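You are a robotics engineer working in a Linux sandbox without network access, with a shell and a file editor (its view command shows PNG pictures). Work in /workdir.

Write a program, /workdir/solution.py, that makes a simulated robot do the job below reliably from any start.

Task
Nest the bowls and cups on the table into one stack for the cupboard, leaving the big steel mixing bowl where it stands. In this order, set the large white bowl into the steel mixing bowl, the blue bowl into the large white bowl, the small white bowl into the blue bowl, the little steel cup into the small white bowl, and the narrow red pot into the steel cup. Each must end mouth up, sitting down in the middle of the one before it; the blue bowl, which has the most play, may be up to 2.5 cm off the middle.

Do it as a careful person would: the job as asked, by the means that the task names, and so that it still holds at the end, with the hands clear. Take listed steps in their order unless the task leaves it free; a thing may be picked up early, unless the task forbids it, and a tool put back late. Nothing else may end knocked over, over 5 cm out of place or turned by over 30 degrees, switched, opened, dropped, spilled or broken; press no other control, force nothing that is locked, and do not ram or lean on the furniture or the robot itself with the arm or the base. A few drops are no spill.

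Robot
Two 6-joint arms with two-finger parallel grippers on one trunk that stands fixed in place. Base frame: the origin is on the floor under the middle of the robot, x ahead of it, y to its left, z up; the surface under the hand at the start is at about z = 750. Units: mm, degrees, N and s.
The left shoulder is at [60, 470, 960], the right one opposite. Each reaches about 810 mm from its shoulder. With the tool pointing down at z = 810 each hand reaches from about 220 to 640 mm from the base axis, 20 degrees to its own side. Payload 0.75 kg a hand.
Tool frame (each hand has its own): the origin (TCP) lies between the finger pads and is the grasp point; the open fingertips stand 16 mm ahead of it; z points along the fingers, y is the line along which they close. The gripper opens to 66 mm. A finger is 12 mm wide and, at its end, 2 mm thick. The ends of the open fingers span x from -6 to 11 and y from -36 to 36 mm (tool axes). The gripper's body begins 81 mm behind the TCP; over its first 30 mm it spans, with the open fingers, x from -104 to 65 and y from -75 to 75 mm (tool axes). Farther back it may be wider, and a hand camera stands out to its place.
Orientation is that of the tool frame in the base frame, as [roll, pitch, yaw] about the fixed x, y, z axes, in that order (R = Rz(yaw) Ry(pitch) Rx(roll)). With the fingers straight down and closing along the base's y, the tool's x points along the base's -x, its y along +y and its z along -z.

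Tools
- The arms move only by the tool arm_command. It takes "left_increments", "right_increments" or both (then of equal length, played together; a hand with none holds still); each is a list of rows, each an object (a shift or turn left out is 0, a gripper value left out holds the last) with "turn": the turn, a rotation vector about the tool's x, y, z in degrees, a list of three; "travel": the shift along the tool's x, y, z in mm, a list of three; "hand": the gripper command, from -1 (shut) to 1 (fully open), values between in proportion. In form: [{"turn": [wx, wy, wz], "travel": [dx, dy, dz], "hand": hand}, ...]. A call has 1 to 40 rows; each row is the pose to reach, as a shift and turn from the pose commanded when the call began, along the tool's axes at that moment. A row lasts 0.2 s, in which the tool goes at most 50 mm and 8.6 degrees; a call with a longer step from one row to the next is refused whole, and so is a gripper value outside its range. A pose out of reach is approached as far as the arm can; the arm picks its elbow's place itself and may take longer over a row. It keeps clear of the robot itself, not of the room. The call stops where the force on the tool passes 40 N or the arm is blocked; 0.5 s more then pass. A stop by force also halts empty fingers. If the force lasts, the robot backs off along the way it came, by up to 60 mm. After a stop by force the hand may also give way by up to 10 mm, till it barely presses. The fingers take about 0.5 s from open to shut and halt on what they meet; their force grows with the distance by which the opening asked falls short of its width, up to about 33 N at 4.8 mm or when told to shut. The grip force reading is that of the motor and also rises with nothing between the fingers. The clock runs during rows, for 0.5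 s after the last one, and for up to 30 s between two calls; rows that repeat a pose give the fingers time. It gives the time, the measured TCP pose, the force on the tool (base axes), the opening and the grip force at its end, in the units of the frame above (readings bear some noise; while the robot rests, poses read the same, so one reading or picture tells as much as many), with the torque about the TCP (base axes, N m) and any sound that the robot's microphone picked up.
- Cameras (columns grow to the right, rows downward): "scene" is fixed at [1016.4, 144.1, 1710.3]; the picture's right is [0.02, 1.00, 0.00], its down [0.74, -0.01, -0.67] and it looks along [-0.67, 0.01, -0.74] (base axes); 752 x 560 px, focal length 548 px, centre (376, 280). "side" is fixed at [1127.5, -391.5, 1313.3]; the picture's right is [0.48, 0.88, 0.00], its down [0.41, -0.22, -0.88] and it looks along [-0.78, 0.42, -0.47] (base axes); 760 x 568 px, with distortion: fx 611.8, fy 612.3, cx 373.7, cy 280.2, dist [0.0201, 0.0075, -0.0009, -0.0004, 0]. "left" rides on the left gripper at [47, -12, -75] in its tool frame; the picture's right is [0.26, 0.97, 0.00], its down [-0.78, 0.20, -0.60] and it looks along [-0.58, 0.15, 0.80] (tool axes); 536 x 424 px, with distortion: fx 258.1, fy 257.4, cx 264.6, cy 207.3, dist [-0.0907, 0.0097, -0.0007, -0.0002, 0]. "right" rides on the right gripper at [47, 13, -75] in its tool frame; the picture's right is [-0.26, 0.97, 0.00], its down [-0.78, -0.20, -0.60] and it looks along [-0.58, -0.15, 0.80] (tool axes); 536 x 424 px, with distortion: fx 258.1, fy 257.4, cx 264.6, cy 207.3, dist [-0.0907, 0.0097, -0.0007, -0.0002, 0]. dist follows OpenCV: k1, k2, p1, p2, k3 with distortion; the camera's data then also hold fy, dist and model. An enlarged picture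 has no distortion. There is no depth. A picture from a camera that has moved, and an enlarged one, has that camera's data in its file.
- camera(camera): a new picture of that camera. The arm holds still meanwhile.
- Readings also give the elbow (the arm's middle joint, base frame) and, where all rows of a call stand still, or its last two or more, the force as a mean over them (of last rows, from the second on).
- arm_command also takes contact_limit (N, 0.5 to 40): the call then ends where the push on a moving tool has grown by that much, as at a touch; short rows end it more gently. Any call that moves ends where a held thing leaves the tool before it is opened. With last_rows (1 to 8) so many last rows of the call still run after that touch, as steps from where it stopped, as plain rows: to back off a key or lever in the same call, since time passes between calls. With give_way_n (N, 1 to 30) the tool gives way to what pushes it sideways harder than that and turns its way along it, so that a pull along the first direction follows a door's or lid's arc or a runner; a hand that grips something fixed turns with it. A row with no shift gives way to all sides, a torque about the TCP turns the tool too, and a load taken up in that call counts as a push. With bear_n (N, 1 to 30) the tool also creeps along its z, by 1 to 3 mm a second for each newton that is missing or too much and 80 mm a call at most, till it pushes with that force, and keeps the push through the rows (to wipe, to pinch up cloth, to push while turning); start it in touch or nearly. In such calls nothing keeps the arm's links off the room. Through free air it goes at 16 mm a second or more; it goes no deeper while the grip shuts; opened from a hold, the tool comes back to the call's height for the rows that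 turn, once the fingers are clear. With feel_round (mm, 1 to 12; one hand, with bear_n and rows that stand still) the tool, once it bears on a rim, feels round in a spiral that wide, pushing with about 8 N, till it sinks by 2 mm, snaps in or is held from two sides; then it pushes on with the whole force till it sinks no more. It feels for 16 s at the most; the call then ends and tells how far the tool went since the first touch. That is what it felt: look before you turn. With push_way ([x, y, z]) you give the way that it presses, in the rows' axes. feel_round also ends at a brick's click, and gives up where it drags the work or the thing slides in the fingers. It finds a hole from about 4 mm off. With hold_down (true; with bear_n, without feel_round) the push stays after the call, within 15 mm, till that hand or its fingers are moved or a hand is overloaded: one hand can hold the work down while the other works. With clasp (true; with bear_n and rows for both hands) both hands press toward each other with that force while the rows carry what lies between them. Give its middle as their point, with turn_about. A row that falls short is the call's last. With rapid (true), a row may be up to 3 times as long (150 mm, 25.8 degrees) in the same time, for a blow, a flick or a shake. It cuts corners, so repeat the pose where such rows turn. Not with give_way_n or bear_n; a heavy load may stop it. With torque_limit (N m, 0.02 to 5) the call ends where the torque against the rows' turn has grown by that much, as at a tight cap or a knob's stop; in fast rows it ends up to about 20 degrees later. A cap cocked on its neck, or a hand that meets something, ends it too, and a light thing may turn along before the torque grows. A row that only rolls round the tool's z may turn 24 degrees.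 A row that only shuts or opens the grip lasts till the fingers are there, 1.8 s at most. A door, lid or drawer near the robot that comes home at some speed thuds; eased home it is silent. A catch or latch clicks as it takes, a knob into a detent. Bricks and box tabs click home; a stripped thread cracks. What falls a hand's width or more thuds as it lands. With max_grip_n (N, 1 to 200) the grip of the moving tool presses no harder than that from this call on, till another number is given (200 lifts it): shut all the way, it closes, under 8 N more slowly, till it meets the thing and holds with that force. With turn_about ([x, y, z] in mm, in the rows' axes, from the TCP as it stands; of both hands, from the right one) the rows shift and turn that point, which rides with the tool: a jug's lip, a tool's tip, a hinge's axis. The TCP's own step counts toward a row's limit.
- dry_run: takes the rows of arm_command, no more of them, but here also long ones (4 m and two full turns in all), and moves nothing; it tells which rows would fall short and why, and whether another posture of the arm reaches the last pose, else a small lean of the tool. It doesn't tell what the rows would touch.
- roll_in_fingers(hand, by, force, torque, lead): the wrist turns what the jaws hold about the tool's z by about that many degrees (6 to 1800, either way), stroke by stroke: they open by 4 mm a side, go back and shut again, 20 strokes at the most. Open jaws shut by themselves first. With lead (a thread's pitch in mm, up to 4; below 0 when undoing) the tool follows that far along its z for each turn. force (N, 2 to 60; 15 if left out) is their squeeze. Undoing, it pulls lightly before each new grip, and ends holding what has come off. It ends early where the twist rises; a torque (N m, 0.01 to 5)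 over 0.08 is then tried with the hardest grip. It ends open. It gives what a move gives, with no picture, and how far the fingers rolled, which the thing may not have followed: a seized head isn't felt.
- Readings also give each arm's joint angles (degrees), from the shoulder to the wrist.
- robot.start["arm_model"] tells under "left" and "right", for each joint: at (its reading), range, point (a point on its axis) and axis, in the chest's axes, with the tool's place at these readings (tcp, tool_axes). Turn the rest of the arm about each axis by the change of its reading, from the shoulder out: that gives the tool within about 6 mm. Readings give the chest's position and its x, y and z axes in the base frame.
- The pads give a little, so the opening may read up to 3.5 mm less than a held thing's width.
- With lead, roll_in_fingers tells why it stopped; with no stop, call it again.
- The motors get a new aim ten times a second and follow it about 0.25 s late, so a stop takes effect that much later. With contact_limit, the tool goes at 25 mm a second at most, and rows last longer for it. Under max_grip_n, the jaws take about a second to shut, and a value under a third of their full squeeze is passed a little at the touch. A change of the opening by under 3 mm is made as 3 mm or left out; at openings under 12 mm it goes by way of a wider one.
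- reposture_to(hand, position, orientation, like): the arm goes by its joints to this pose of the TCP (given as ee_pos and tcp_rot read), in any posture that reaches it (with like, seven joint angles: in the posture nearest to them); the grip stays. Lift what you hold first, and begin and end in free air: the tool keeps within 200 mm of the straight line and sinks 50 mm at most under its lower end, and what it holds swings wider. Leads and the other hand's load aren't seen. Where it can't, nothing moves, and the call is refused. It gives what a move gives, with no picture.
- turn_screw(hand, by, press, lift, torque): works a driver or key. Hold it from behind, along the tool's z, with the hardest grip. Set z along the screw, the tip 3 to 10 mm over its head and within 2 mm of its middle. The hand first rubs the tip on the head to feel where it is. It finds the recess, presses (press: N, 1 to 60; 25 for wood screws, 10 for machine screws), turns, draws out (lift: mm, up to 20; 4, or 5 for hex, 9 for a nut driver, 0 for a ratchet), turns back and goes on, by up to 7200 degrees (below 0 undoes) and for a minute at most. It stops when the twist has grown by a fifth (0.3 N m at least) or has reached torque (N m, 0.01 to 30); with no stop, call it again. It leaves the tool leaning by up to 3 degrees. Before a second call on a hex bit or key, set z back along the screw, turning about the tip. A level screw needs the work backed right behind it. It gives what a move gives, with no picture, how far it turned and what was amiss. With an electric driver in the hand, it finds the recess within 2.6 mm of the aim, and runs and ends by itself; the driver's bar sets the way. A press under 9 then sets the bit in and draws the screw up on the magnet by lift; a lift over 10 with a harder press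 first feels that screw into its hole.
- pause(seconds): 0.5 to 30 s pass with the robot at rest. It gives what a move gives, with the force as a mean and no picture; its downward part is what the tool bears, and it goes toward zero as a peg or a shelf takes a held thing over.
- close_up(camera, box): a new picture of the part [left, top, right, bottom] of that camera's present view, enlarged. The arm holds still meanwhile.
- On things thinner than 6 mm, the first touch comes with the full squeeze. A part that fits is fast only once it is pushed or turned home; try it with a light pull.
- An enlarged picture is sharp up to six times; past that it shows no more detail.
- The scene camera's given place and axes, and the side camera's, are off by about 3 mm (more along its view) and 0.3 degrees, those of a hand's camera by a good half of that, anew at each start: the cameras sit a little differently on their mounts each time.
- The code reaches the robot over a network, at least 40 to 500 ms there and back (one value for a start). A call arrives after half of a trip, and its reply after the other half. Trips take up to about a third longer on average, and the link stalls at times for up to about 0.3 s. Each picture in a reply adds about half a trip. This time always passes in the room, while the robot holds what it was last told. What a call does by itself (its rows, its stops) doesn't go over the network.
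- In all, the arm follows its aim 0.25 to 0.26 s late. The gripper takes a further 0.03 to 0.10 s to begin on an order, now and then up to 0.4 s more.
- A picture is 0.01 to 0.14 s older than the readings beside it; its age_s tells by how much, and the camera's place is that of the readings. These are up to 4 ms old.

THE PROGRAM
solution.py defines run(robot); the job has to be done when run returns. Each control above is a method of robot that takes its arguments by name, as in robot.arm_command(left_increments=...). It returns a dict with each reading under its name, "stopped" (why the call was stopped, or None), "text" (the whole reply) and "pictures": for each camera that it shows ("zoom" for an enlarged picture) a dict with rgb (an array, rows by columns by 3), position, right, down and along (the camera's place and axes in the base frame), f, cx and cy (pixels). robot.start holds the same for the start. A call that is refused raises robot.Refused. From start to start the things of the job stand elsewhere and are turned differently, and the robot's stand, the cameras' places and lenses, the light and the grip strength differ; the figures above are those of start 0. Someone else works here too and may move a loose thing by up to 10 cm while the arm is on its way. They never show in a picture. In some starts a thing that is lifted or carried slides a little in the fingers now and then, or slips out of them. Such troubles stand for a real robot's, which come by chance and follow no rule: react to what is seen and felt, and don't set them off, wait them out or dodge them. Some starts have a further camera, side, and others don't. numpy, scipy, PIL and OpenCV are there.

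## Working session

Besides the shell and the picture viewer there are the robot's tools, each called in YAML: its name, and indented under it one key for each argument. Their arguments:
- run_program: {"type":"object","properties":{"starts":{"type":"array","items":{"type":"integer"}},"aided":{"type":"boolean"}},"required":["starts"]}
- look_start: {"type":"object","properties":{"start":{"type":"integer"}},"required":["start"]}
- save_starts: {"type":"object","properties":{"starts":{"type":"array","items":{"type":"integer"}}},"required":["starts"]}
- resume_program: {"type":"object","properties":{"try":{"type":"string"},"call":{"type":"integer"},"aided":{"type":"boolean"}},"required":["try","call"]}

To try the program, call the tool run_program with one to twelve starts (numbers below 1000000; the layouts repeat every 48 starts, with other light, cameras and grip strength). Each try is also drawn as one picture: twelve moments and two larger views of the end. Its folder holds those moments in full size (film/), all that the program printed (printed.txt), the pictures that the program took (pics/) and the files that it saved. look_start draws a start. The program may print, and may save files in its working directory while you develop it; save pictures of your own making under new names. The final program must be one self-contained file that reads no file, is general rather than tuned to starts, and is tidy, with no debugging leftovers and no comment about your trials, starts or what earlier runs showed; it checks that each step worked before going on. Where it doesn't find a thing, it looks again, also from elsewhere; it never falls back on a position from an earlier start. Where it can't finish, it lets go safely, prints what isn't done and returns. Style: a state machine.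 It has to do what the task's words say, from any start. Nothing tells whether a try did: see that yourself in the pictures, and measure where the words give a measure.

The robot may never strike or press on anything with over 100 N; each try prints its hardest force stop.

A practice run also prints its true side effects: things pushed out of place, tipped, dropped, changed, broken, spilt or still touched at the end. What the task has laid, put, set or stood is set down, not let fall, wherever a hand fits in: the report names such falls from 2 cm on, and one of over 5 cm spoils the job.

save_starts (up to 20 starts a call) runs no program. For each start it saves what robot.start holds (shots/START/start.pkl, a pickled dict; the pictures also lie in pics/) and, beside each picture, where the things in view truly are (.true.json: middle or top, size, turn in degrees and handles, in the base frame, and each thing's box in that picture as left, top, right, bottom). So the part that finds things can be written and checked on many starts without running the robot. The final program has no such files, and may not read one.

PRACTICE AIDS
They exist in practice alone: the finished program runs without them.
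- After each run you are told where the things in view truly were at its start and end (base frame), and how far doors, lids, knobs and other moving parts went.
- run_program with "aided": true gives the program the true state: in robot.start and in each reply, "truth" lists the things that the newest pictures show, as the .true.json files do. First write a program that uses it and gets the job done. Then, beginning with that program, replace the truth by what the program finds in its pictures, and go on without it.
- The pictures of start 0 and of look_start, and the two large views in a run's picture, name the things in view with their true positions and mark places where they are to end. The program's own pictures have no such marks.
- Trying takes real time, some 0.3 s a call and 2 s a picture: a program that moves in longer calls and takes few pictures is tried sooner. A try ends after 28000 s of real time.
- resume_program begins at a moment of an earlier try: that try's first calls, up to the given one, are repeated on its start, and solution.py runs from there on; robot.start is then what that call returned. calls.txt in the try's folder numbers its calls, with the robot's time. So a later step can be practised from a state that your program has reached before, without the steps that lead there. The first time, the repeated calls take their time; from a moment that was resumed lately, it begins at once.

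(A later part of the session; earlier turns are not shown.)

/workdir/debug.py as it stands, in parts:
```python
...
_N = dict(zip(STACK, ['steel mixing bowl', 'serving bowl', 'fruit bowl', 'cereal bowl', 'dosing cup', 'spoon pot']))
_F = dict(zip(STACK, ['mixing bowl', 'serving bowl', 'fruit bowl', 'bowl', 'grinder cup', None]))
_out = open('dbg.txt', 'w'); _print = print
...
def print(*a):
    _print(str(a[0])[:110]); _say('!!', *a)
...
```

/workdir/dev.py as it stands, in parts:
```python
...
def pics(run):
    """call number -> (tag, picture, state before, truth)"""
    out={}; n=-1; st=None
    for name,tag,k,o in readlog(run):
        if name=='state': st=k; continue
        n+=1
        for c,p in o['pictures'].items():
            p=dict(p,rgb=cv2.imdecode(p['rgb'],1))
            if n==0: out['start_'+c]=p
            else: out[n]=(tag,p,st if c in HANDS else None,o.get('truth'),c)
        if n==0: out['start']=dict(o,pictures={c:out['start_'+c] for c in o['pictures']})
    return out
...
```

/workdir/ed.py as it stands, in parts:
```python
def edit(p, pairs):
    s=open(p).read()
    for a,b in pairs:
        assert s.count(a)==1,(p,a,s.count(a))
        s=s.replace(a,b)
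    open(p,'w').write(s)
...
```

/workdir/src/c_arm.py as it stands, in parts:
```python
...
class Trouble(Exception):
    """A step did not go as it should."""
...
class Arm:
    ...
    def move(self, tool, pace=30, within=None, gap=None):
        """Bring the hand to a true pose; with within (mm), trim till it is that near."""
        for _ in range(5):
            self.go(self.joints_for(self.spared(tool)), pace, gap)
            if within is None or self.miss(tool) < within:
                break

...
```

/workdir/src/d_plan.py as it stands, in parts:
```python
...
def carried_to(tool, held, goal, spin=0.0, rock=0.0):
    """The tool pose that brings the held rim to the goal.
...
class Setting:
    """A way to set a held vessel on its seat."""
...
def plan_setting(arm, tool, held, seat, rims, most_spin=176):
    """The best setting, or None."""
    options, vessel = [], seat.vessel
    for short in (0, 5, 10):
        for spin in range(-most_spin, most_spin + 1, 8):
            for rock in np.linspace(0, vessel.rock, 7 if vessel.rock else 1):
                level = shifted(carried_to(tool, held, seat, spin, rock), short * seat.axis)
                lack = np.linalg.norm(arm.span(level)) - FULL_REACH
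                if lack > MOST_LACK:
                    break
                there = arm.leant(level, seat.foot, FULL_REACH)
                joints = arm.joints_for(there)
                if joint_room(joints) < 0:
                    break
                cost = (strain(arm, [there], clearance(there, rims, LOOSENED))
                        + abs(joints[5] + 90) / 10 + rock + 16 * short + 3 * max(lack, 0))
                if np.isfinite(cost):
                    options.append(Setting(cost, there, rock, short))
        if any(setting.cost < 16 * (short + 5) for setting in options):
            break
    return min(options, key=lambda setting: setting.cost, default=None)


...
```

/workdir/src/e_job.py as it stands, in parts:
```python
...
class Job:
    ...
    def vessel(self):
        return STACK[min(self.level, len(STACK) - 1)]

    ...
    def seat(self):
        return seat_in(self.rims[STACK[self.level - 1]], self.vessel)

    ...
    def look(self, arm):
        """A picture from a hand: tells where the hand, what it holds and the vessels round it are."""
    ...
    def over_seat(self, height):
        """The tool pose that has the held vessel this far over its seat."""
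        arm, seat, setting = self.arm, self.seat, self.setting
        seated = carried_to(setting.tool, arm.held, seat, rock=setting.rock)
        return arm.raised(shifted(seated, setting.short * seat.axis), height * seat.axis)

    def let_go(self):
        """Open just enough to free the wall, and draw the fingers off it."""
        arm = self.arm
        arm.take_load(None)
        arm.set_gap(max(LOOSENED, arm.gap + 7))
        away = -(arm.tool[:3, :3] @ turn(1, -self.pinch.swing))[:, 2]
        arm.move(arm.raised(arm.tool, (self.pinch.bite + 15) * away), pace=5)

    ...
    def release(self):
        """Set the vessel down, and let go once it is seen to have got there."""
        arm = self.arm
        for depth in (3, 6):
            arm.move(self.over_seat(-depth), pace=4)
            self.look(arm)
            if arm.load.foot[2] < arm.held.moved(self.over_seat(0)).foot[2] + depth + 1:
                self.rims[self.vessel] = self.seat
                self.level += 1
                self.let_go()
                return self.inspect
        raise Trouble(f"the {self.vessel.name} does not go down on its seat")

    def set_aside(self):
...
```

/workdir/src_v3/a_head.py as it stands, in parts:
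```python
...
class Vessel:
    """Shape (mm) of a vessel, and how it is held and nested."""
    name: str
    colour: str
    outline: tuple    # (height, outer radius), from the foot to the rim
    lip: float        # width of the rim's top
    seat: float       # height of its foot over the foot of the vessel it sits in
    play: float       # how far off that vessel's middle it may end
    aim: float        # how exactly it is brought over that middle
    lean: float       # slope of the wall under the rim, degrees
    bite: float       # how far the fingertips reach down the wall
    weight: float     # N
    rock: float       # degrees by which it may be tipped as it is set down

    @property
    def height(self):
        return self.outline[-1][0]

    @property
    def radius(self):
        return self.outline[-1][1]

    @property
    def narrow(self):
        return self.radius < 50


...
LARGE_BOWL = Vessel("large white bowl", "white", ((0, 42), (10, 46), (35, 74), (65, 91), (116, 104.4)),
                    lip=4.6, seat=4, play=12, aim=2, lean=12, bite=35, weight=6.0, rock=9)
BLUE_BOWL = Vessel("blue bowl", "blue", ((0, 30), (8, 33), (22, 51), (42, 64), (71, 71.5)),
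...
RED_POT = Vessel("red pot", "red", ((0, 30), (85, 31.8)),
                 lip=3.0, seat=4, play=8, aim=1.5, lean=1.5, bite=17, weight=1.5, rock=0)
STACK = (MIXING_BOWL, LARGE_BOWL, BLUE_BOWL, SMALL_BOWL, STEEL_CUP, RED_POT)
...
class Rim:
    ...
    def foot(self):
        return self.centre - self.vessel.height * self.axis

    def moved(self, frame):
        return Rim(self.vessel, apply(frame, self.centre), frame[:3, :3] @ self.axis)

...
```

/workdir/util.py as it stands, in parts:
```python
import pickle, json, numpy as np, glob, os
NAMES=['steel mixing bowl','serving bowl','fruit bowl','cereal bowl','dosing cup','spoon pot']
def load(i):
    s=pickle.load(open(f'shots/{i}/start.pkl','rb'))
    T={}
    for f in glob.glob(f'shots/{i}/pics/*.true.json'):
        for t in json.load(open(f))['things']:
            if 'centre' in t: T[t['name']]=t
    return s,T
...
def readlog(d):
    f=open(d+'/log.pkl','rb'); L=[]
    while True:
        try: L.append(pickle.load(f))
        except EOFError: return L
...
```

```bash
cd /workdir && for s in 16 17; do echo "#### $s"; awk '/== choose large/,/== choose small/' runs/025_start$s/dbg.txt | grep -v "== approach" | cut -c1-170 | awk '/== grip|== choose/{p=1} /pinch/{print; p=0} p'; done
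```

```text
#### 16
== choose large white bowl call 9 t=19.8
 pinch left 0 35 [-0.9 0.5 0. ]
== grip large white bowl call 16 t=31.5
 18 look l corr [0. 0. 0. 0. 0. 0.] 1:0.1/1.00 0.2s
 held [6.6 95.2 1.2] [2. 10.] gap 4.0 mid [522.4 212.6 808.1] ax [-0.9 2.5] err [2.4 -3.4 -0.9] T.tilt 2 [0. 2.]
== lift large white bowl call 18 t=33.0
 19 go l [438. 256. 1000.] [30. 8. 93. -1. 69. -93.] miss [0.4 -0.1 0.2 -0.2 0.2 0.3] F 17
 20 look l corr [0. 0. 0. 0. 0. 0.] 1:0.1/0.81 0.1s
 held [7.1 98.7 6.6] [4.8 14.9] gap 4.8 mid [520.7 211.2 956.3] ax [5. 2.6] err [4.7 -9.8 11.3] T.tilt 10 [9. -4.]
 21 afar 0.8/1.00 mid [517.1 219.7 944.3] ax [8.3 -3.6] err [1.1 -1.3 -0.7] T.tilt 10 [9. -4.]
== carry large white bowl call 21 t=36.4
 22 go l [419. 22. 1009.] [52. 33. 53. -1. 75. -96.] miss [-2. -2.9 0.1 -0.5 -0. -0.5] F 10
 setting 10 9.0 0
== lower large white bowl call 22 t=42.3
 24 look l corr [3.4 -4.1 1.7 -0.1 0.2 0.1] 0:0.1/0.93 3:0.3/1.00 1:0.1/1.00 0.2s
 held [10.5 94.7 20.2] [1.6 21.4] gap 4.8 mid [484.5 -52.7 964.9] ax [2.3 -1.3] err [4.5 0.3 -1.1] T.tilt 2 [1. -1.]
 25 go l [425. 12. 918.] [52. 42. 54. -2. 72. -95.] miss [-1.1 2. -0.5 0.3 0.2 0.2] F 24
 26 look l corr [0. 0. 0. 0. 0. 0.] 0:0.1/0.14 3:0.1/1.00 1:0.1/1.00 0.3s
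 held [8.6 94.3 20.3] [1.6 21.2] gap 4.8 mid [483.4 -53.6 861.8] ax [6. -6.8] err [2.4 -0.6 -1.2] T.tilt 9 [6. -6.]
 27 afar 0.7/1.00 mid [482.5 -54.2 861.9] ax [5.5 -6.9] err [1.5 -1.2 -1.1] T.tilt 9 [6. -6.]
 28 go l [429. 11. 879.] [51. 44. 57. -1. 67. -95.] miss [1. 0. -1.7 -0.1 0.2 0.2] F 9
 29 look l corr [0. 0. 0. 0. 0. 0.] 0:0.1/0.38 1:0.1/1.00 0.2s
 held [8.4 94.2 20.2] [1.3 21.1] gap 4.8 mid [486.4 -54.5 821.5] ax [6.2 -6.7] err [1.4 -0.5 -1.5] T.tilt 9 [6. -7.]
 30 afar 0.8/0.99 mid [486.9 -54.8 821.7] ax [6.2 -6.7] err [1.9 -0.8 -1.3] T.tilt 9 [6. -7.]
== release large white bowl call 30 t=48.9
 31 go l [429. 8. 873.] [52. 45. 58. -2. 66. -95.] miss [0.4 -0.7 1.8 -0. -0.4 -0.3] F 14
 32 look l corr [0. 0. 0. 0. 0. 0.] 0:0.1/0.43 1:0.1/1.00 0.3s
 held [8.6 94.3 19.9] [1.2 21. ] gap 4.6 mid [487.2 -57.4 817.3] ax [5.2 -6.8] err [2.2 -0.4 -0.7] T.tilt 9 [5. -7.]
 34 go l [422. 17. 923.] [52. 39. 58. -2. 71. -95.] miss [-0.2 0.6 0.6 -0.1 -0. 0.1] F 3
== inspect blue bowl call 34 t=57.3
 35 go l [422. 17. 943.] [52. 39. 55. -2. 74. -95.] miss [0.1 0.1 -2.1 -0. 0. 0. ] F 13
 36 go l [291. 551. 1088.] [-20. -25. 110. -0. 90. -90.] miss [-1.2 -0.8 2.5 0.1 -0.2 0.3] F 14
 STACK steel mix 1.0/1.00 mid [484.9 -52.1 812.4] ax [0. 0.] err [0.9 -1.1 0.4] T.tilt 0 [484.0, -51.0, 812.0]
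 STACK large whi 1.0/1.00 mid [483.6 -52. 812. ] ax [-0.2 -0.1] err [2.6 -1. -0. ] T.tilt 0 [481.0, -51.0, 812.0]
== choose blue bowl call 38 t=65.9
 pinch right 0 25 [-0.9 -0.3 0. ]
== grip blue bowl call 44 t=77.5
 46 look r corr [0. 0. 0. 0. 0. 0.] 2:0.1/0.95 0.2s
 held [15.9 -65. 3.5] [4.4 -9.9] gap 4.2 mid [507.2 -310. 789. ] ax [-1.4 -5.3] err [4.2 1. -0. ] T.tilt 6 [-2. -7.]
== lift blue bowl call 46 t=78.9
 47 go r [440. -322. 961.] [21. 2. 108. 2. 54. -87.] miss [-0.4 -1.2 -1.5 -0.2 0.1 -0.4] F 13
 48 look r corr [0.6 0.7 -0.9 0. -0.3 -0.1] 5:0.4/1.00 2:0.2/0.90 0.2s
 held [16.4 -63.9 9.8] [4. -14.4] gap 3.6 mid [505.7 -312.7 929.7] ax [2.4 -3.1] err [3.7 0.3 -0.3] T.tilt 5 [5. -5.]
 49 afar 0.9/0.99 mid [503.4 -313.7 928.9] ax [3.2 -3.1] err [1.4 -0.7 -1.1] T.tilt 5 [5. -5.]
== carry blue bowl call 49 t=82.4
 50 go r [434. -80. 984.] [46. 34. 54. 0. 86. -86.] miss [-0.6 -0.3 -0.5 -0.4 -0. -0.1] F 7
 setting 12 12.0 0
== lower blue bowl call 50 t=88.8
 52 look r corr [-1. -2.4 0.3 -0.2 -0.1 -0.1] 0:0.1/0.66 1:0.2/1.00 2:0.2/0.83 0.3s
 held [16.3 -64.2 10.2] [5. -14.7] gap 3.6 mid [485.8 -52. 944.6] ax [10. 5.5] err [1.8 -0. -1.4] T.tilt 12 [12. 7.]
 53 go r [435. -79. 891.] [47. 37. 67. -0. 70. -85.] miss [-0.5 1. -0.7 0.2 -0.2 -0. ] F 13
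 54 look r corr [0. 0. 0. 0. 0. 0.] 0:0.1/0.33 1:0.1/0.77 2:0.2/0.86 0.2s
 held [15.9 -63.9 10. ] [4.3 -14.5] gap 3.6 mid [486.7 -49. 851.3] ax [9.2 6.1] err [1.7 -0. -1.7] T.tilt 12 [12. 7.]
 55 afar 0.8/0.99 mid [484.9 -51.4 850.7] ax [9.5 6.8] err [-0.1 -2.4 -2.3] T.tilt 12 [12. 7.]
 56 go r [437. -79. 855.] [46. 40. 69. 1. 64. -86.] miss [1.4 0.8 2.1 0.3 -0.1 0.2] F 7
 57 look r corr [0. 0. 0. 0. 0. 0.] 1:0.1/0.00 2:0.2/0.88 0.2s
 held [16. -63.8 10. ] [4.2 -14.6] gap 3.6 mid [488.6 -48.4 815.6] ax [9.6 5.1] err [0.6 -2.4 -2.4] T.tilt 11 [9. 7.]
 58 afar 0.8/0.90 mid [491.3 -46.3 818.8] ax [6.7 4.2] err [3.3 -0.3 0.8] T.tilt 11 [9. 7.]
 59 go r [436. -81. 851.] [46. 42. 65. 2. 70. -87.] miss [-0.3 -1.5 -2. -0.2 0.3 -0.3] F 6
 60 look r corr [0. 0. 0. 0. 0. 0.] 1:0.1/1.00 2:0.2/0.89 0.2s
 held [15.8 -64. 10.4] [4.2 -14.4] gap 3.6 mid [485.1 -52.2 807. ] ax [13. 6.9] err [1.1 -1.2 -2. ] T.tilt 16 [14. 10.]
 61 afar 0.6/0.90 mid [485.6 -53.5 808.4] ax [10.5 8.4] err [1.6 -2.5 -0.6] T.tilt 16 [14. 10.]
 62 go r [435. -81. 852.] [45. 41. 67. 4. 67. -88.] miss [-0.7 -0.7 -2. -0.1 0.3 0. ] F 11
 63 look r corr [0. 0. 0. 0. 0. 0.] 1:0.1/0.20 2:0.2/0.88 0.2s
 held [16.2 -64. 10.4] [3.8 -14.3] gap 3.6 mid [485.6 -50.8 808.9] ax [12.4 5. ] err [0.6 -1.8 -2.1] T.tilt 14 [14. 5.]
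 64 afar 0.6/0.87 mid [486.2 -51. 809.8] ax [10.6 6.1] err [1.2 -2. -1.2] T.tilt 14 [14. 5.]
== release blue bowl call 64 t=102.8
 65 go r [435. -78. 846.] [45. 42. 68. 3. 65. -88.] miss [-0.4 1.4 0.8 0.2 -0.2 0.3] F 15
 66 look r corr [0. 0. 0. 0. 0. 0.] 1:0.1/0.00 2:0.2/0.89 0.2s
 held [16.2 -63.9 9.8] [3.8 -13.7] gap 3.6 mid [486. -47.6 804.2] ax [11.1 4.3] err [0. -1.6 -2.8] T.tilt 13 [12. 5.]
 68 go r [434. -80. 885.] [46. 39. 66. 3. 71. -88.] miss [-0.6 0.1 -0.1 -0. 0.1 0.1] F 4
== inspect small white bowl call 68 t=110.0
 69 go r [433. -80. 947.] [45. 36. 58. 3. 80. -88.] miss [-0.2 -0.3 1.9 0.2 -0.1 0. ] F 19
 70 go r [287. -556. 1083.] [-20. -25. 110. -0. 90. -90.] miss [1.1 -0.5 -0.9 -0.2 0.2 0.4] F 15
 STACK steel mix 1.0/1.00 mid [485. -52. 812.4] ax [0. 0.] err [1. -1. 0.4] T.tilt 0 [484.0, -51.0, 812.0]
 STACK large whi 1.0/1.00 mid [483.7 -52. 812. ] ax [-0.2 -0.1] err [2.7 -1. -0. ] T.tilt 0 [481.0, -51.0, 812.0]
 STACK blue bowl 1.0/0.99 mid [481.3 -48.8 800.5] ax [-0.3 0.1] err [2.3 -0.8 -0.5] T.tilt 0 [479.0, -48.0, 801.0]
== choose small white bowl call 72 t=118.3
#### 17
== choose large white bowl call 9 t=16.8
 pinch left 0 35 [-0.9 0.5 0. ]
== grip large white bowl call 16 t=27.9
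 18 look l corr [0. 0. 0. 0. 0. 0.] 1:0.1/1.00 0.1s
 held [7.8 96.7 1.8] [1.1 10.8] gap 3.9 mid [521. 215.1 808.8] ax [-0.6 1.5] err [1. 0.1 -0.2] T.tilt 1 [0. 1.]
== lift large white bowl call 18 t=29.4
 19 go l [435. 257. 1001.] [31. 5. 96. -1. 64. -90.] miss [0. -0.7 1.2 -0.2 -0.2 0.5] F 15
 20 look l corr [0. 0. 0. 0. 0. 0.] 3:0.1/1.00 1:0.1/0.73 0.2s
 held [9.1 98.2 4. ] [1.9 12.7] gap 4.8 mid [521.1 215.6 959.8] ax [1.4 1.3] err [7.1 -4.4 14.8] T.tilt 10 [8. -4.]
 21 afar 0.8/0.95 mid [512.6 222.3 944. ] ax [8.7 -3.9] err [-1.4 2.3 -1. ] T.tilt 10 [8. -4.]
== carry large white bowl call 21 t=33.0
 22 go l [418. 22. 1012.] [52. 33. 52. -1. 74. -93.] miss [-0.6 -1.6 -2.4 0.1 -0.1 -0.5] F 6
 setting 9 9.0 0
== lower large white bowl call 22 t=39.2
 24 look l corr [3.5 -0.2 0.1 0.3 -0.3 0.1] 0:0.1/0.82 3:0.2/1.00 1:0.1/1.00 0.2s
 held [10.5 94.7 19.9] [1.3 20.8] gap 4.8 mid [483.3 -46.4 963.2] ax [2.6 -3. ] err [0.3 2.6 -0.8] T.tilt 4 [4. -2.]
 25 go l [423. 14. 919.] [53. 40. 57. -1. 68. -92.] miss [-0.8 -0.2 -0.6 -0.2 0.1 0.2] F 19
 26 look l corr [0. 0. 0. 0. 0. 0.] 0:0.1/0.35 1:0.1/1.00 0.2s
 held [9. 94.5 20.1] [1.2 20.6] gap 4.8 mid [481.2 -51. 861.3] ax [6.1 -6.6] err [0.2 2. -1.7] T.tilt 10 [6. -6.]
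 27 afar 0.7/1.00 mid [479.8 -49. 863.2] ax [6.7 -6.9] err [-1.2 5. 0.2] T.tilt 10 [6. -7.]
 28 go l [424. 15. 879.] [53. 42. 61. -1. 62. -92.] miss [-0.3 0.7 -2.4 0.4 -0.1 -0. ] F 21
 29 look l corr [0. 0. 0. 0. 0. 0.] 0:0.1/0.38 1:0.1/1.00 0.3s
 held [8.6 94.4 20. ] [1. 20.5] gap 4.6 mid [482. -50.9 821.7] ax [5.3 -6.9] err [-2. 4.1 0.7] T.tilt 9 [6. -7.]
 30 afar 0.7/0.98 mid [482.2 -48.9 822.1] ax [6.1 -7.3] err [-1.8 6.1 1.1] T.tilt 9 [6. -7.]
 31 go l [426. 12. 883.] [53. 43. 60. -1. 61. -92.] miss [0.8 -1.6 2. -0.5 -0.1 0.1] F 12
 32 go l [425. 16. 880.] [53. 43. 60. -1. 62. -92.] miss [-0.1 2.5 -1. 0.6 0.1 -0. ] F 13
 33 go l [427. 11. 884.] [53. 43. 60. -1. 61. -92.] miss [1.2 -2.1 2.4 -0.6 -0.3 0.1] F 18
 34 go l [424. 14. 881.] [53. 43. 60. -1. 62. -92.] miss [-1.3 1. -0. 0.3 0.4 -0.1] F 19
 35 look l corr [0. 0. 0. 0. 0. 0.] 0:0.1/0.56 1:0.1/1.00 0.3s
 held [8.6 94.3 20. ] [1. 20.6] gap 4.8 mid [481.8 -51.2 823.8] ax [5.6 -6.8] err [-1.2 5.8 2.8] T.tilt 10 [6. -7.]
 36 afar 0.7/1.00 mid [481.4 -49.9 823.1] ax [6.4 -7.3] err [-1.6 7.1 2.1] T.tilt 10 [6. -7.]
 37 go l [430. 12. 883.] [53. 43. 59. -1. 62. -92.] miss [1.4 0.5 1.9 -0.1 -0.2 0.2] F 8
 38 look l corr [0. 0. 0. 0. 0. 0.] 0:0.1/0.00 1:0.1/1.00 0.2s
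 held [8.8 94.3 19.8] [0.9 20.5] gap 4.6 mid [488.5 -53.4 827.2] ax [5.1 -6.4] err [-0.5 6.6 3.2] T.tilt 9 [6. -7.]
 39 afar 0.7/1.00 mid [487.5 -52.5 826.1] ax [5.9 -6.8] err [-1.5 7.5 2.1] T.tilt 9 [6. -7.]
== release large white bowl call 39 t=58.1
 40 go l [433. 10. 874.] [52. 45. 58. -1. 61. -92.] miss [0.7 -0.6 2.4 -0.4 -0.2 0.1] F 10
 41 look l corr [0. 0. 0. 0. 0. 0.] 0:0.1/0.00 1:0.1/1.00 0.1s
 held [9. 94.5 17.4] [1.1 19.2] gap 4.2 mid [492.7 -56.5 821.3] ax [4.4 -4.8] err [-0.3 6.5 4.3] T.tilt 7 [5. -5.]
 43 go l [427. 19. 927.] [52. 40. 57. -1. 67. -92.] miss [1.1 0. 3.5 -0.1 -0.2 0. ] F 11
== inspect blue bowl call 43 t=68.1
 44 go l [427. 20. 943.] [52. 39. 55. -1. 70. -92.] miss [0. 0.5 -1.5 -0. 0. -0. ] F 12
 45 go l [292. 562. 1088.] [-20. -25. 110. 0. 90. -90.] miss [0.5 -0. 0.3 -0.2 -0.2 0.1] F 11
 STACK steel mix 1.0/0.91 mid [485.5 -51.6 812.4] ax [0. 0.] err [-1.5 3.4 0.4] T.tilt 0 [487.0, -55.0, 812.0]
 STACK large whi 1.0/1.00 mid [487.1 -54.3 812. ] ax [0. -0.] err [-1.9 4.7 -0. ] T.tilt 0 [489.0, -59.0, 812.0]
== choose blue bowl call 47 t=76.3
 pinch right 0 25 [-0.9 -0.3 0. ]
== grip blue bowl call 53 t=88.3
 55 look r corr [0. 0. 0. 0. 0. 0.] 2:0.2/1.00 0.1s
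 held [14.4 -64. 4. ] [3.9 -10.2] gap 4.2 mid [503.3 -304.1 788.4] ax [-1.4 -4.4] err [0.3 6.9 0.4] T.tilt 5 [0. -5.]
== lift blue bowl call 55 t=89.9
 56 go r [438. -318. 962.] [21. 3. 107. -0. 55. -88.] miss [0. -1.8 -0.2 0. -0.1 -0.2] F 13
 57 look r corr [0. -0.7 -0.5 -0.2 -0.2 0. ] 5:0.2/1.00 2:0.2/1.00 0.3s
 held [14.2 -62.9 8.1] [3.4 -13.1] gap 3.7 mid [501.8 -307.4 933.7] ax [0.7 -2.9] err [-0.2 5.6 -0.3] T.tilt 3 [2. -5.]
 58 afar 0.8/1.00 mid [499.8 -308.2 932.6] ax [1.7 -2.8] err [-2.2 4.8 -1.4] T.tilt 3 [2. -5.]
== carry blue bowl call 58 t=93.4
 59 go r [440. -84. 983.] [45. 36. 53. -1. 87. -89.] miss [-0.4 -0.1 -1. -0.3 -0.1 0.5] F 4
 setting 12 12.0 0
== lower blue bowl call 59 t=99.8
 61 look r corr [2.6 -1.5 0. 0. -0.2 0. ] 0:0.1/0.75 5:0.2/1.00 1:0.2/0.94 2:0.2/1.00 0.3s
 held [14.5 -63.2 8.3] [3.9 -13.4] gap 3.7 mid [492.3 -53.4 944.5] ax [8.3 4.8] err [-0.7 3.6 -0.5] T.tilt 10 [7. 7.]
 62 go r [441. -82. 893.] [46. 40. 62. -1. 75. -88.] miss [-0.4 0.5 0.8 -0. -0.1 0.1] F 3
 63 look r corr [0. 0. 0. 0. 0. 0.] 0:0.1/0.89 1:0.1/1.00 2:0.2/1.00 0.2s
 held [14.2 -62.9 8.2] [3.7 -13.4] gap 3.7 mid [489.8 -51.3 852.7] ax [9.7 6.4] err [-1.2 3.7 -0.3] T.tilt 12 [9. 7.]
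 64 afar 0.8/1.00 mid [489. -50.4 852.1] ax [10.2 6.7] err [-2. 4.6 0.1] T.tilt 12 [12. 7.]
 65 go r [443. -83. 852.] [45. 42. 66. -1. 69. -88.] miss [0.8 -0.2 -0.6 -0. -0. -0.5] F 16
 66 look r corr [0. 0. 0. 0. 0. 0.] 1:0.1/1.00 2:0.2/1.00 0.2s
 held [13.9 -62.7 8.1] [3.7 -13.5] gap 3.7 mid [491.2 -52.3 812.4] ax [9.7 5.9] err [-2.8 5.7 -0.6] T.tilt 12 [12. 7.]
 67 afar 0.6/0.48 mid [491.3 -54.8 812.4] ax [9. 6.9] err [-2.7 3.2 0.4] T.tilt 12 [12. 7.]
== release blue bowl call 67 t=107.1
 68 go r [443. -82. 846.] [45. 43. 66. 0. 68. -89.] miss [1.1 0.5 2.1 0.4 -0.3 -0.2] F 9
 69 look r corr [0. 0. 0. 0. 0. 0.] 1:0.1/0.34 2:0.2/1.00 0.2s
 held [14.1 -62.6 7.8] [3.5 -13.4] gap 3.7 mid [491.5 -50.6 806.6] ax [10.2 4.9] err [-2.5 3.4 -0.4] T.tilt 12 [9. 7.]
 71 go r [442. -84. 887.] [45. 40. 63. 1. 73. -89.] miss [0.5 -0.7 1.3 -0. -0.1 0.1] F 13
== inspect small white bowl call 71 t=115.8
 72 go r [443. -85. 947.] [45. 38. 56. 0. 83. -89.] miss [0.8 -0.3 2. -0. -0.1 -0.3] F 12
 73 go r [288. -554. 1087.] [-20. -25. 110. -0. 90. -90.] miss [-0.4 -1.8 -0.1 -0.3 -0.2 0.1] F 13
 STACK steel mix 1.0/0.88 mid [485.6 -51.6 812.4] ax [0. 0.] err [-1.4 3.4 0.4] T.tilt 0 [487.0, -55.0, 812.0]
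 STACK large whi 1.0/1.00 mid [487.2 -54.2 812. ] ax [0. 0.] err [-1.8 4.8 -0. ] T.tilt 0 [489.0, -59.0, 812.0]
 STACK blue bowl 1.0/0.67 mid [487.6 -51.7 800.5] ax [-0.4 -1.2] err [-1.4 2.3 -0.5] T.tilt 0 [489.0, -54.0, 801.0]
== choose small white bowl call 75 t=123.8
```

```bash
cd /workdir && for s in 16; do awk '/== choose small/,0' runs/025_start$s/dbg.txt | grep -v "== approach" | cut -c1-170 | awk '/== carry|== choose/{p=1} /pinch/{print; p=0} p'; done
```

```text
== choose small white bowl call 72 t=118.3
 pinch right 0 22 [-0.2 -1. 0. ]
== carry small white bowl call 82 t=143.0
 83 go r [444. -85. 985.] [44. 31. 60. 4. 77. -92.] miss [0.1 1.1 7.1 0.6 -0.3 -0.1] F 22
 setting 8 7.5 0
== lower small white bowl call 83 t=148.2
 85 look r corr [-1. 2.6 -0.3 0.3 0.2 0.1] 0:0.2/0.79 1:0.2/0.95 2:0.4/0.95 3:0.4/0.92 0.2s
 held [1.5 -58.2 12. ] [-0.8 -15.6] gap 5.0 mid [482.1 -43.4 950. ] ax [4.7 4.6] err [2.1 -1.4 -0. ] T.tilt 7 [5. 5.]
 86 go r [444. -88. 892.] [44. 34. 72. 3. 63. -93.] miss [0.3 -1.8 -4.4 -0.2 0.1 0.1] F 4
 87 look r corr [0.4 1.7 1.2 -0.3 0.1 -0. ] 0:0.1/0.91 1:0.2/0.87 2:0.2/0.94 3:0.4/0.97 0.3s
 held [1.6 -58.4 12.6] [-0.9 -15.5] gap 5.0 mid [483.4 -47.3 854.9] ax [4.9 6.1] err [2.4 -0.3 -0.1] T.tilt 8 [5. 7.]
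 88 go r [444. -87. 857.] [44. 36. 76. 4. 57. -93.] miss [-0.3 -0.3 -0.8 -0. 0.1 0.1] F 5
 89 look r corr [0.3 0.1 0.1 -0.1 0. -0. ] 1:0.1/1.00 2:0.2/0.92 3:0.4/0.95 0.2s
 held [1.6 -58.4 12.7] [-0.9 -15.5] gap 5.0 mid [482.6 -47.6 819.1] ax [4.9 5.6] err [2.6 -0.6 0.1] T.tilt 8 [5. 7.]
== release small white bowl call 89 t=154.0
 90 go r [445. -87. 851.] [44. 37. 76. 4. 56. -93.] miss [0.5 -0.2 2.2 0.2 -0.1 -0.1] F 8
 91 look r corr [0. 0. 0. 0. 0. 0.] 1:0.1/0.72 2:0.2/0.18 3:0.4/0.97 0.3s
 held [1.6 -58.4 12.6] [-0.9 -15.4] gap 5.0 mid [483.9 -47.4 813.7] ax [4.7 5.2] err [2.9 -0.4 -0.3] T.tilt 7 [5. 7.]
 93 go r [442. -90. 885.] [44. 34. 75. 4. 61. -93.] miss [0. 1.7 -1.1 -0.1 0.3 0.2] F 9
== inspect steel cup call 93 t=159.9
 94 go r [441. -92. 944.] [44. 30. 69. 4. 70. -92.] miss [-0.5 -1.9 -1. -0. -0.1 -0.4] F 10
 95 go r [289. -554. 1086.] [-21. -25. 110. -0. 90. -90.] miss [-0.1 -2.5 1.1 -0.2 -0.3 -0.1] F 14
 STACK steel mix 1.0/0.95 mid [484.9 -51.9 812.4] ax [0. 0.] err [0.9 -0.9 0.4] T.tilt 0 [484.0, -51.0, 812.0]
 STACK large whi 1.0/1.00 mid [483.7 -51.9 812. ] ax [-0.2 -0.1] err [2.7 -0.9 -0. ] T.tilt 0 [481.0, -51.0, 812.0]
 STACK blue bowl 1.0/0.82 mid [481.5 -47. 800.5] ax [-0.1 0.2] err [2.5 -1. -0.5] T.tilt 0 [479.0, -46.0, 801.0]
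 STACK small whi 1.0/1.00 mid [483.3 -48.2 810.5] ax [-0.3 -0.1] err [2.3 -0.2 -0.5] T.tilt 0 [481.0, -48.0, 811.0]
== choose steel cup call 97 t=166.2
 pinch right 18 24 [-0. -1. 0.]
== carry steel cup call 107 t=184.1
 108 go r [456. -77. 964.] [50. 38. 53. -13. 82. -94.] miss [0.1 -0.3 -1.5 0.2 0.2 0.1] F 12
 setting 2 0.0 0
== lower steel cup call 108 t=189.6
 110 look r corr [-0.1 2.6 -1. 0.3 0.3 -0.1] 0:0.2/0.90 1:0.3/0.92 2:0.4/0.95 3:0.4/0.97 4:0.5/0.90 0.3s
 held [8.9 -35.2 -7.5] [16.1 0. ] gap 2.8 mid [481.6 -47. 937.1] ax [-2. -2.9] err [1.6 -0. 0.1] T.tilt 4 [-2. -3.]
 111 go r [458. -76. 908.] [50. 42. 56. -14. 78. -93.] miss [-0.1 -0.9 2.5 0. -0.2 0. ] F 15
 112 look r corr [0.7 -0.1 0. 0. -0. 0. ] 0:0.2/0.93 1:0.3/0.97 2:0.4/0.98 3:0.3/0.98 4:0.5/0.96 0.3s
 held [8.9 -34.7 -7.8] [16. 0.3] gap 2.8 mid [483.9 -49.3 880.6] ax [-0.9 -0.4] err [1.9 -0.3 0.6] T.tilt 1 [-2. 0.]
 113 go r [460. -75. 865.] [50. 45. 58. -14. 73. -92.] miss [0.9 -0.6 -1.4 -0.2 0.2 -0.1] F 20
 114 go r [456. -74. 864.] [50. 45. 59. -14. 73. -91.] miss [-2.7 0.7 -2. -0.3 0.3 -0.2] F 4
 115 go r [461. -73. 866.] [50. 45. 58. -14. 72. -92.] miss [2.4 0.7 0.3 0.3 -0.2 0.2] F 9
 116 go r [460. -72. 870.] [50. 45. 58. -14. 73. -92.] miss [1.2 2.7 4.1 0.4 -0.4 0.3] F 2
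 117 go r [458. -75. 864.] [50. 45. 59. -14. 72. -91.] miss [-0.5 -0.9 -2.5 -0.1 0.1 -0.2] F 10
 118 look r corr [0.4 -0.2 -0. 0. 0.1 0. ] 1:0.1/1.00 2:0.3/0.95 3:0.4/1.00 4:0.5/0.96 0.3s
 held [9. -34.4 -8.3] [15.7 0.2] gap 2.8 mid [483.2 -49.5 836.9] ax [-0.4 0.1] err [2.2 -0.5 0.9] T.tilt 0
 119 go r [461. -73. 868.] [50. 45. 58. -14. 72. -91.] miss [1.5 1.1 2.6 0.4 -0.3 -0.2] F 16
 120 go r [458. -73. 865.] [50. 45. 59. -14. 72. -91.] miss [-0.9 0.9 -0.3 0.1 0. -0.1] F 13
 121 go r [459. -75. 865.] [50. 45. 59. -14. 72. -91.] miss [-0.1 -0.5 -0.3 0.1 0.2 -0.1] F 18
 122 look r corr [0.2 0.1 0.2 -0. 0.1 0.1] 1:0.1/1.00 2:0.4/0.98 3:0.4/0.97 4:0.5/0.96 0.2s
 held [9. -34.4 -8.4] [15.7 0.2] gap 2.8 mid [483.3 -48.4 838.5] ax [-0.2 -0.1] err [2.3 -1.4 1.5] T.tilt 1 [-2. 0.]
== release steel cup call 122 t=208.4
 123 go r [461. -73. 859.] [50. 45. 59. -14. 71. -91.] miss [2. 0.5 2.9 0.4 -0.4 0.1] F 7
 124 look r corr [-1.5 -0.8 -1.4 0. 0.1 -0.1] 1:0.1/1.00 2:0.3/0.73 3:0.4/0.81 4:0.5/0.96 0.3s
 held [9.3 -34.2 -8.6] [15.7 0.8] gap 2.8 mid [484.6 -47.9 832.1] ax [-1. -1.] err [0.6 -1.9 0.1] T.tilt 2 [-2. 0.]
 126 go r [462. -75. 897.] [50. 43. 56. -14. 76. -93.] miss [1.2 0.8 -0.2 0.4 0. 0.1] F 14
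== inspect red pot call 126 t=215.0
 127 go r [463. -74. 943.] [50. 40. 52. -13. 80. -94.] miss [0.6 0.7 -1.9 0. 0.3 -0. ] F 22
 128 go r [288. -551. 1082.] [-20. -25. 110. -0. 90. -90.] miss [-0.7 -0.2 -0.8 -0.2 -0.2 0.1] F 15
 STACK steel mix 1.0/0.98 mid [485. -51.9 812.4] ax [0. 0.] err [1. -0.9 0.4] T.tilt 0 [484.0, -51.0, 812.0]
 STACK large whi 1.0/1.00 mid [483.8 -51.9 812. ] ax [-0.2 -0.1] err [2.8 -0.9 -0. ] T.tilt 0 [481.0, -51.0, 812.0]
 STACK blue bowl 1.0/0.98 mid [481.8 -47. 800.5] ax [-0.2 0.2] err [1.8 -1. -0.5] T.tilt 0 [480.0, -46.0, 801.0]
 STACK small whi 1.0/1.00 mid [485.7 -47.3 810.5] ax [-0.1 0. ] err [1.7 -0.3 -0.5] T.tilt 0 [484.0, -47.0, 811.0]
 STACK steel cup 1.0/1.00 mid [485.3 -47.4 832.5] ax [-2.2 -2. ] err [2.3 -0.4 0.5] T.tilt 3 [-2. -2.] [483.0, -47.0, 832.0]
== choose red pot call 130 t=223.9
 pinch right 24 17 [-0.5 0.9 0. ]
== carry red pot call 140 t=238.9
 141 go r [459. -76. 981.] [52. 32. 61. -20. 74. -100.] miss [-2.6 -0.6 -2.2 -0.2 0.1 0.4] F 3
 setting 4 0.0 0
== lower red pot call 141 t=247.4
 143 look r corr [-1.6 -0.6 0.1 0.5 -0.5 0.1] 0:0.3/0.83 1:0.4/0.98 2:0.4/0.83 3:0.4/1.00 4:0.3/0.96 5:0.5/1.00 0.3s
 held [7.4 -28.3 1.4] [21.3 -3. ] gap 4.8 mid [477.8 -52. 943.4] ax [-3.2 -1.7] err [0.8 -2. 1.4] T.tilt 3
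 144 go r [464. -77. 968.] [51. 34. 61. -19. 73. -100.] miss [1. -2.2 1.3 -0.1 -0.1 -0.1] F 19
 145 look r corr [-0.2 0.5 -0.3 -0.1 -0.2 0.1] 0:0.3/0.84 1:0.4/0.95 2:0.4/0.89 3:0.4/0.94 4:0.3/0.92 5:0.5/1.00 0.2s
 held [7.5 -28.3 1.2] [21.3 -3.2] gap 4.8 mid [482.7 -52.3 929.7] ax [-2.5 -1.7] err [-0.3 -1.3 1.7] T.tilt 3
 146 go r [466. -73. 883.] [51. 39. 68. -20. 61. -95.] miss [0.3 -0.3 -1.8 -0.1 0.2 0.1] F 4
 147 look r corr [-1.5 -0.7 1.1 -0.2 -0.5 -0. ] 1:0.3/0.64 2:0.3/0.94 3:0.4/0.97 4:0.3/1.00 5:0.5/1.00 0.2s
 held [7.5 -28.1 1. ] [21.1 -3.7] gap 4.8 mid [483.9 -49.4 847.1] ax [-2.5 -1.2] err [-1.1 -3.4 2.1] T.tilt 3
== release red pot call 147 t=255.2
 148 go r [467. -72. 883.] [51. 39. 68. -20. 60. -95.] miss [0.7 -0.1 6.9 0.2 -0.4 -0.2] F 9
 149 look r corr [-3. -2. 1.7 -0.1 -0.3 -0.1] 0:0.1/0.80 1:0.3/0.57 2:0.3/0.96 3:0.4/0.70 4:0.3/1.00 5:0.5/1.00 0.3s
 held [7.5 -28. 0.7] [20.9 -3.8] gap 4.8 mid [483.7 -49.6 847.8] ax [-3. -1.9] err [-3.3 -5.6 4.8] T.tilt 4
 150 go r [468. -70. 884.] [50. 40. 67. -19. 60. -96.] miss [1.4 1.3 11.5 0.6 -0.7 0.1] F 20
 151 look r corr [-1.6 -2.7 1. 0.2 -0.3 0.1] 0:0.1/0.78 1:0.3/0.64 2:0.3/0.58 3:0.4/0.18 4:0.3/0.95 5:0.5/1.00 0.3s
 held [7.6 -27.9 0.4] [21.1 -3.7] gap 4.8 mid [485.7 -48.1 849.1] ax [-3.2 -3. ] err [-5.3 -8.1 6.1] T.tilt 5
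!! release: the red pot does not go down on its seat
== recover red pot call 151 t=261.3
== carry red pot call 152 t=263.3
 setting 8 0.0 0
== lower red pot call 152 t=263.3
 154 look r corr [-0.5 -0.3 -0.1 0.1 -0.2 0. ] 0:0.1/0.53 1:0.3/0.64 2:0.3/0.54 3:0.4/0.15 4:0.3/1.00 5:0.5/1.00 0.2s
 held [7.6 -27.8 0.3] [21.1 -3.6] gap 4.8 mid [485.3 -48.3 849.3] ax [-3.5 -3.1] err [-5.7 -8.3 6.3] T.tilt 5
 155 go r [462. -69. 889.] [51. 43. 60. -20. 68. -89.] miss [-0.8 0.5 5.1 -0.1 -0.4 0.3] F 22
 156 go r [462. -68. 887.] [51. 43. 60. -19. 67. -89.] miss [-0.8 1.4 3. 0.6 0.1 -0.3] F 27
 157 go r [463. -68. 886.] [51. 43. 60. -19. 67. -89.] miss [0. 1.2 2.2 0.5 -0.1 -0.2] F 5
 158 go r [464. -68. 886.] [51. 43. 60. -19. 67. -89.] miss [0.5 1.3 2.2 0.3 -0.1 0.1] F 7
 159 go r [464. -68. 886.] [51. 43. 60. -19. 67. -89.] miss [0.5 1. 2.2 0.2 -0.2 0.3] F 23
 160 look r corr [-1.6 -1.8 0.5 0.1 -0.1 -0.2] 0:0.1/0.83 1:0.3/0.64 2:0.3/0.00 3:0.4/0.50 4:0.3/0.91 5:0.5/1.00 0.3s
 held [7.6 -28. 0.5] [20.1 -4.2] gap 4.6 mid [484.7 -49.1 850.5] ax [-3.1 -1.2] err [-7.3 -10.1 6.5] T.tilt 3
== release red pot call 160 t=274.9
 161 go r [466. -68. 886.] [51. 43. 60. -19. 66. -89.] miss [2.2 0.5 10.6 0.5 -1. -0. ] F 12
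 162 look r corr [-2.1 -2.5 -0.8 0.4 -0.1 -0.1] 0:0.1/0.83 1:0.3/0.64 2:0.3/0.32 3:0.4/0.21 4:0.3/0.90 5:0.5/1.00 0.4s
 held [7.4 -28. 0.6] [20.2 -4.5] gap 4.6 mid [486.1 -48.6 849. ] ax [-3.1 -2.5] err [-8.9 -11.6 6. ] T.tilt 4
 163 go r [467. -69. 884.] [51. 44. 59. -19. 66. -89.] miss [3.7 0.4 12.5 0.8 -1. -0.2] F 21
 164 look r corr [-3. -3.1 -0.7 0.2 0.1 -0. ] 0:0.1/0.00 1:0.3/0.64 2:0.3/0.33 3:0.4/0.16 4:0.2/0.61 5:0.5/1.00 0.4s
 held [7.4 -27.9 0.4] [20.8 -4.4] gap 4.6 mid [486.4 -49. 848.2] ax [-2.6 -3.5] err [-11.6 -15. 5.2] T.tilt 4
 166 go r [464. -74. 915.] [50. 42. 57. -18. 70. -91.] miss [1. 1.2 3. 0.3 -0. -0.1] F 20
== inspect red pot call 166 t=285.6
 167 go r [464. -75. 944.] [50. 41. 53. -17. 74. -93.] miss [-0.4 -0.8 -0.5 0.1 0.1 0. ] F 20
 168 go r [278. -564. 1085.] [-20. -25. 110. 0. 90. -90.] miss [1.4 -1. -1.6 0.1 -0.1 -0.1] F 14
 STACK steel mix 1.0/0.95 mid [485.1 -51.6 812.4] ax [0. 0.] err [1.1 -0.6 0.4] T.tilt 0 [484.0, -51.0, 812.0]
 STACK large whi 1.0/1.00 mid [491.4 -45.6 812. ] ax [-0.2 -0.1] err [2.4 -0.6 -0. ] T.tilt 0 [489.0, -45.0, 812.0]
 STACK blue bowl 0.9/0.84 mid [496.7 -35.3 800.5] ax [0.1 0.3] err [1.7 -1.3 -0.5] T.tilt 0 [495.0, -34.0, 801.0]
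 STACK small whi 0.9/0.99 mid [500. -32.8 810.5] ax [0.1 0.2] err [2. -0.8 0.5] T.tilt 0 [498.0, -32.0, 810.0]
 STACK steel cup 0.8/0.58 mid [496.8 -39.6 832.5] ax [-2.3 0.1] err [-1.2 -6.6 0.5] T.tilt 7 [-3. -7.] [498.0, -33.0, 832.0]
 STACK red pot 1.0/0.98 mid [499.2 -37.1 841.2] ax [-1.5 -7. ] err [0.2 -2.1 -1.8] T.tilt 7 [499.0, -35.0, 843.0]
!! Done: all five are nested in the steel mixing bowl
```

```bash
cd /workdir && cat > t_cup.py <<'EOF'
from util import *
import sys,re
for run in sys.argv[1:]:
    n=-1; lvl=0; out=run[-8:]
    for name,tag,k,o in readlog(run):
        if name=='state': lvl=k['level']; continue
        n+=1
        T={(t['name'],'centre' in t):t for t in o.get('truth',[])}
        if not o['pictures'] or lvl<4 or tag not in('lower','release','inspect'): continue
        c=T.get(('dosing cup',True)); f=T.get(('grinder cup',False)); p=T.get(('spoon pot',True)); b=T.get(('cereal bowl',True))
        if lvl==4 and tag=='lower': continue
        if c and b: out+=f"\n  {n} {tag[:3]} bowl {np.array(b['centre'][:2],int)} cup {(np.array(c['centre'])-b['centre']).astype(int)} t{c['tilt']}"+(f" pot {(np.array(p['centre'])-c['centre']).astype(int)} t{p['tilt']}" if p and lvl>4 else '')
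    print(re.sub(' +',' ',out))
EOF
python3 t_cup.py runs/025_start{28,12,13,17,18}
```

```text
_start28
 121 rel bowl [540 -43] cup [ 0 0 22] t1
 126 ins bowl [540 -43] cup [ 0 0 21] t1
 127 ins bowl [540 -43] cup [ 0 0 21] t1
 140 low bowl [540 -43] cup [ 0 0 21] t1 pot [ -2 -7 111] t6
 141 low bowl [540 -43] cup [ 0 0 21] t1 pot [ -2 -7 111] t6
 143 low bowl [540 -43] cup [ 0 0 21] t1 pot [-4 -2 95] t5
 145 low bowl [540 -43] cup [ 0 0 21] t5 pot [ 1 0 15] t1
 147 rel bowl [541 -42] cup [ 0 -1 22] t5 pot [ 1 1 11] t2
 152 ins bowl [541 -42] cup [ 0 -1 22] t5 pot [ 1 1 11] t2
 153 ins bowl [541 -42] cup [ 0 -1 22] t5 pot [ 1 1 11] t2
_start12
 126 rel bowl [530 0] cup [ 0 1 23] t1
 132 ins bowl [530 1] cup [ 0 0 21] t2
 133 ins bowl [530 1] cup [ 0 0 21] t2
 146 low bowl [530 1] cup [ 0 0 21] t2 pot [ 2 -4 111] t11
 147 low bowl [530 1] cup [ 0 0 21] t2 pot [ 2 -4 111] t11
 149 low bowl [530 1] cup [ 0 0 21] t2 pot [ 1 -6 91] t6
 151 low bowl [529 2] cup [-1 -1 21] t6 pot [ 2 0 13] t2
 153 rel bowl [530 3] cup [-1 -1 22] t6 pot [ 2 1 11] t3
 159 ins bowl [530 3] cup [ 0 -1 22] t7 pot [ 1 0 11] t5
 160 ins bowl [530 3] cup [ 0 -1 22] t7 pot [ 1 0 11] t5
_start13
 116 rel bowl [482 -49] cup [ 0 0 22] t2
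 121 ins bowl [482 -49] cup [ 0 0 21] t2
 122 ins bowl [482 -49] cup [ 0 0 21] t2
 134 low bowl [482 -49] cup [ 0 0 21] t2 pot [ -4 -6 111] t5
 135 low bowl [482 -49] cup [ 0 0 21] t2 pot [ -4 -6 111] t5
 137 low bowl [482 -49] cup [ 0 0 21] t2 pot [-2 -3 92] t4
 139 low bowl [484 -48] cup [ 0 -1 21] t1 pot [-1 0 15] t2
 142 low bowl [484 -48] cup [ 1 1 25] t3 pot [ 0 0 12] t2
 144 rel bowl [485 -47] cup [ 0 0 22] t6 pot [ 1 0 11] t3
 146 rel bowl [488 -45] cup [ 0 -1 21] t5 pot [ 0 1 11] t3
 151 ins bowl [488 -45] cup [ 0 -1 22] t6 pot [ 0 0 11] t4
 152 ins bowl [488 -45] cup [ 0 -1 22] t6 pot [ 0 0 11] t4
_start17
 124 rel bowl [487 -56] cup [ 0 0 21] t2
 129 ins bowl [487 -56] cup [ 0 0 21] t1
 130 ins bowl [487 -56] cup [ 0 0 21] t1
 142 low bowl [487 -56] cup [ 0 0 21] t1 pot [ -5 -3 111] t5
 143 low bowl [487 -56] cup [ 0 0 21] t1 pot [ -5 -3 111] t5
 145 low bowl [487 -56] cup [ 0 0 21] t1 pot [-2 -3 97] t4
 149 low bowl [488 -55] cup [-1 0 21] t5 pot [ 1 0 16] t2
 151 rel bowl [487 -55] cup [ 1 0 22] t5 pot [ 0 1 12] t2
 153 rel bowl [490 -52] cup [ 0 -1 22] t4 pot [ 0 1 11] t2
 158 ins bowl [490 -52] cup [ 0 -1 22] t6 pot [-1 1 11] t4
 159 ins bowl [490 -52] cup [ 0 -1 22] t6 pot [-1 1 11] t4
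_start18
 123 rel bowl [478 -2] cup [ 0 0 22] t1
 128 ins bowl [478 -2] cup [ 0 0 21] t1
 129 ins bowl [478 -2] cup [ 0 0 21] t1
 141 low bowl [478 -2] cup [ 0 0 21] t1 pot [ -6 -6 110] t6
 142 low bowl [478 -2] cup [ 0 0 21] t1 pot [ -6 -6 110] t6
 144 low bowl [478 -2] cup [ 0 0 21] t1 pot [-4 -3 97] t5
 148 low bowl [478 -3] cup [ 0 0 21] t3 pot [ 1 0 14] t1
 150 rel bowl [479 0] cup [ 0 0 22] t6 pot [ 0 0 11] t3
 155 ins bowl [479 0] cup [ 0 0 22] t6 pot [ 0 0 11] t3
 156 ins bowl [479 0] cup [ 0 0 22] t6 pot [ 0 0 11] t3
```

```bash
cd /workdir && python3 - <<'EOF'
from ed import *
edit('src/a_head.py', [
("""    rock: float       # degrees by which it may be tipped as it is set down
""", """    rock: float       # degrees by which it may be tipped as it is set down
    short: float = 0  # it stops this far over its seat, to keep the outer finger off the rim round it
"""),
("weight=6.0, rock=9)", "weight=6.0, rock=7.2)"),
("lip=3.0, seat=4, play=8, aim=1.5, lean=1.5, bite=17, weight=1.5, rock=0)", "lip=3.0, seat=5.5, play=8, aim=1.8, lean=1.5, bite=15, weight=1.5, rock=0, short=6)"),
])
edit('src/d_plan.py', [
("""carried_to(tool, held, seat, spin, rock), short * seat.axis)""", """carried_to(tool, held, seat, spin, rock), (vessel.short + short) * seat.axis)"""),
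("Setting(cost, there, rock, short)", "Setting(cost, there, rock, vessel.short + short)"),
])
edit('src/e_job.py', [
("""        for depth in (3, 6):
            arm.move(self.over_seat(-depth), pace=4)
            self.look(arm)
            if arm.load.foot[2] < arm.held.moved(self.over_seat(0)).foot[2] + depth + 1:
                self.rims[self.vessel] = self.seat
                self.level += 1
                self.let_go()
                return self.inspect
        raise Trouble(f"the {self.vessel.name} does not go down on its seat")
""", """        arm.move(self.over_seat(-2.5), pace=4)
        self.look(arm)
        if arm.load.foot[2] > arm.held.moved(self.over_seat(0)).foot[2] + 8:
            raise Trouble(f"the {self.vessel.name} does not go down on its seat")
        self.rims[self.vessel] = self.seat
        self.level += 1
        self.let_go()
        return self.inspect
"""),
])
EOF
./build.sh; cat > t_end.py <<'EOF'
from util import *
import sys,re
for run in sys.argv[1:]:
    T={}; T0=None
    for name,tag,k,o in readlog(run):
        T.update({t['name']:t for t in o.get('truth',[]) if 'centre' in t})
        if T0 is None: T0=dict(T)
    c=[np.array(T[n]['centre']) for n in NAMES]
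    print(run[5:], 'mix moved %.0f'%np.linalg.norm(c[0]-T0[NAMES[0]]['centre']), 'off', [round(np.hypot(*(b-a)[:2])) for a,b in zip(c,c[1:])], 'tilt',[T[n]['tilt'] for n in NAMES[1:]], 'dz',[int(x[2]-z) for x,z in zip(c[1:],(812,801,810,832,843))])
EOF
python3 t_end.py runs/025*
```

```text
1458 solution.py
025_start12 mix moved 0 off [3, 4, 4, 1, 1] tilt [0, 0, 0, 7, 5] dz [0, 0, 0, 0, 0]
025_start13 mix moved 0 off [2, 8, 4, 1, 0] tilt [0, 0, 0, 6, 4] dz [0, 0, 0, 0, 0]
025_start14 mix moved 0 off [2, 1, 4, 0, 1] tilt [0, 0, 0, 3, 2] dz [0, 0, 0, 0, 0]
025_start15 mix moved 0 off [2, 8, 5, 1, 2] tilt [0, 0, 0, 6, 3] dz [0, 0, 0, 0, 0]
025_start16 mix moved 4 off [8, 13, 4, 1, 2] tilt [0, 0, 0, 7, 7] dz [0, 0, 0, 0, 0]
025_start17 mix moved 9 off [4, 5, 2, 1, 1] tilt [0, 0, 0, 6, 4] dz [0, 0, 0, 0, 0]
025_start18 mix moved 1 off [1, 4, 3, 0, 0] tilt [0, 0, 0, 6, 3] dz [0, 0, 0, 0, 0]
025_start28 mix moved 1 off [4, 8, 3, 1, 1] tilt [0, 0, 0, 5, 2] dz [0, 0, 0, 0, 0]
```

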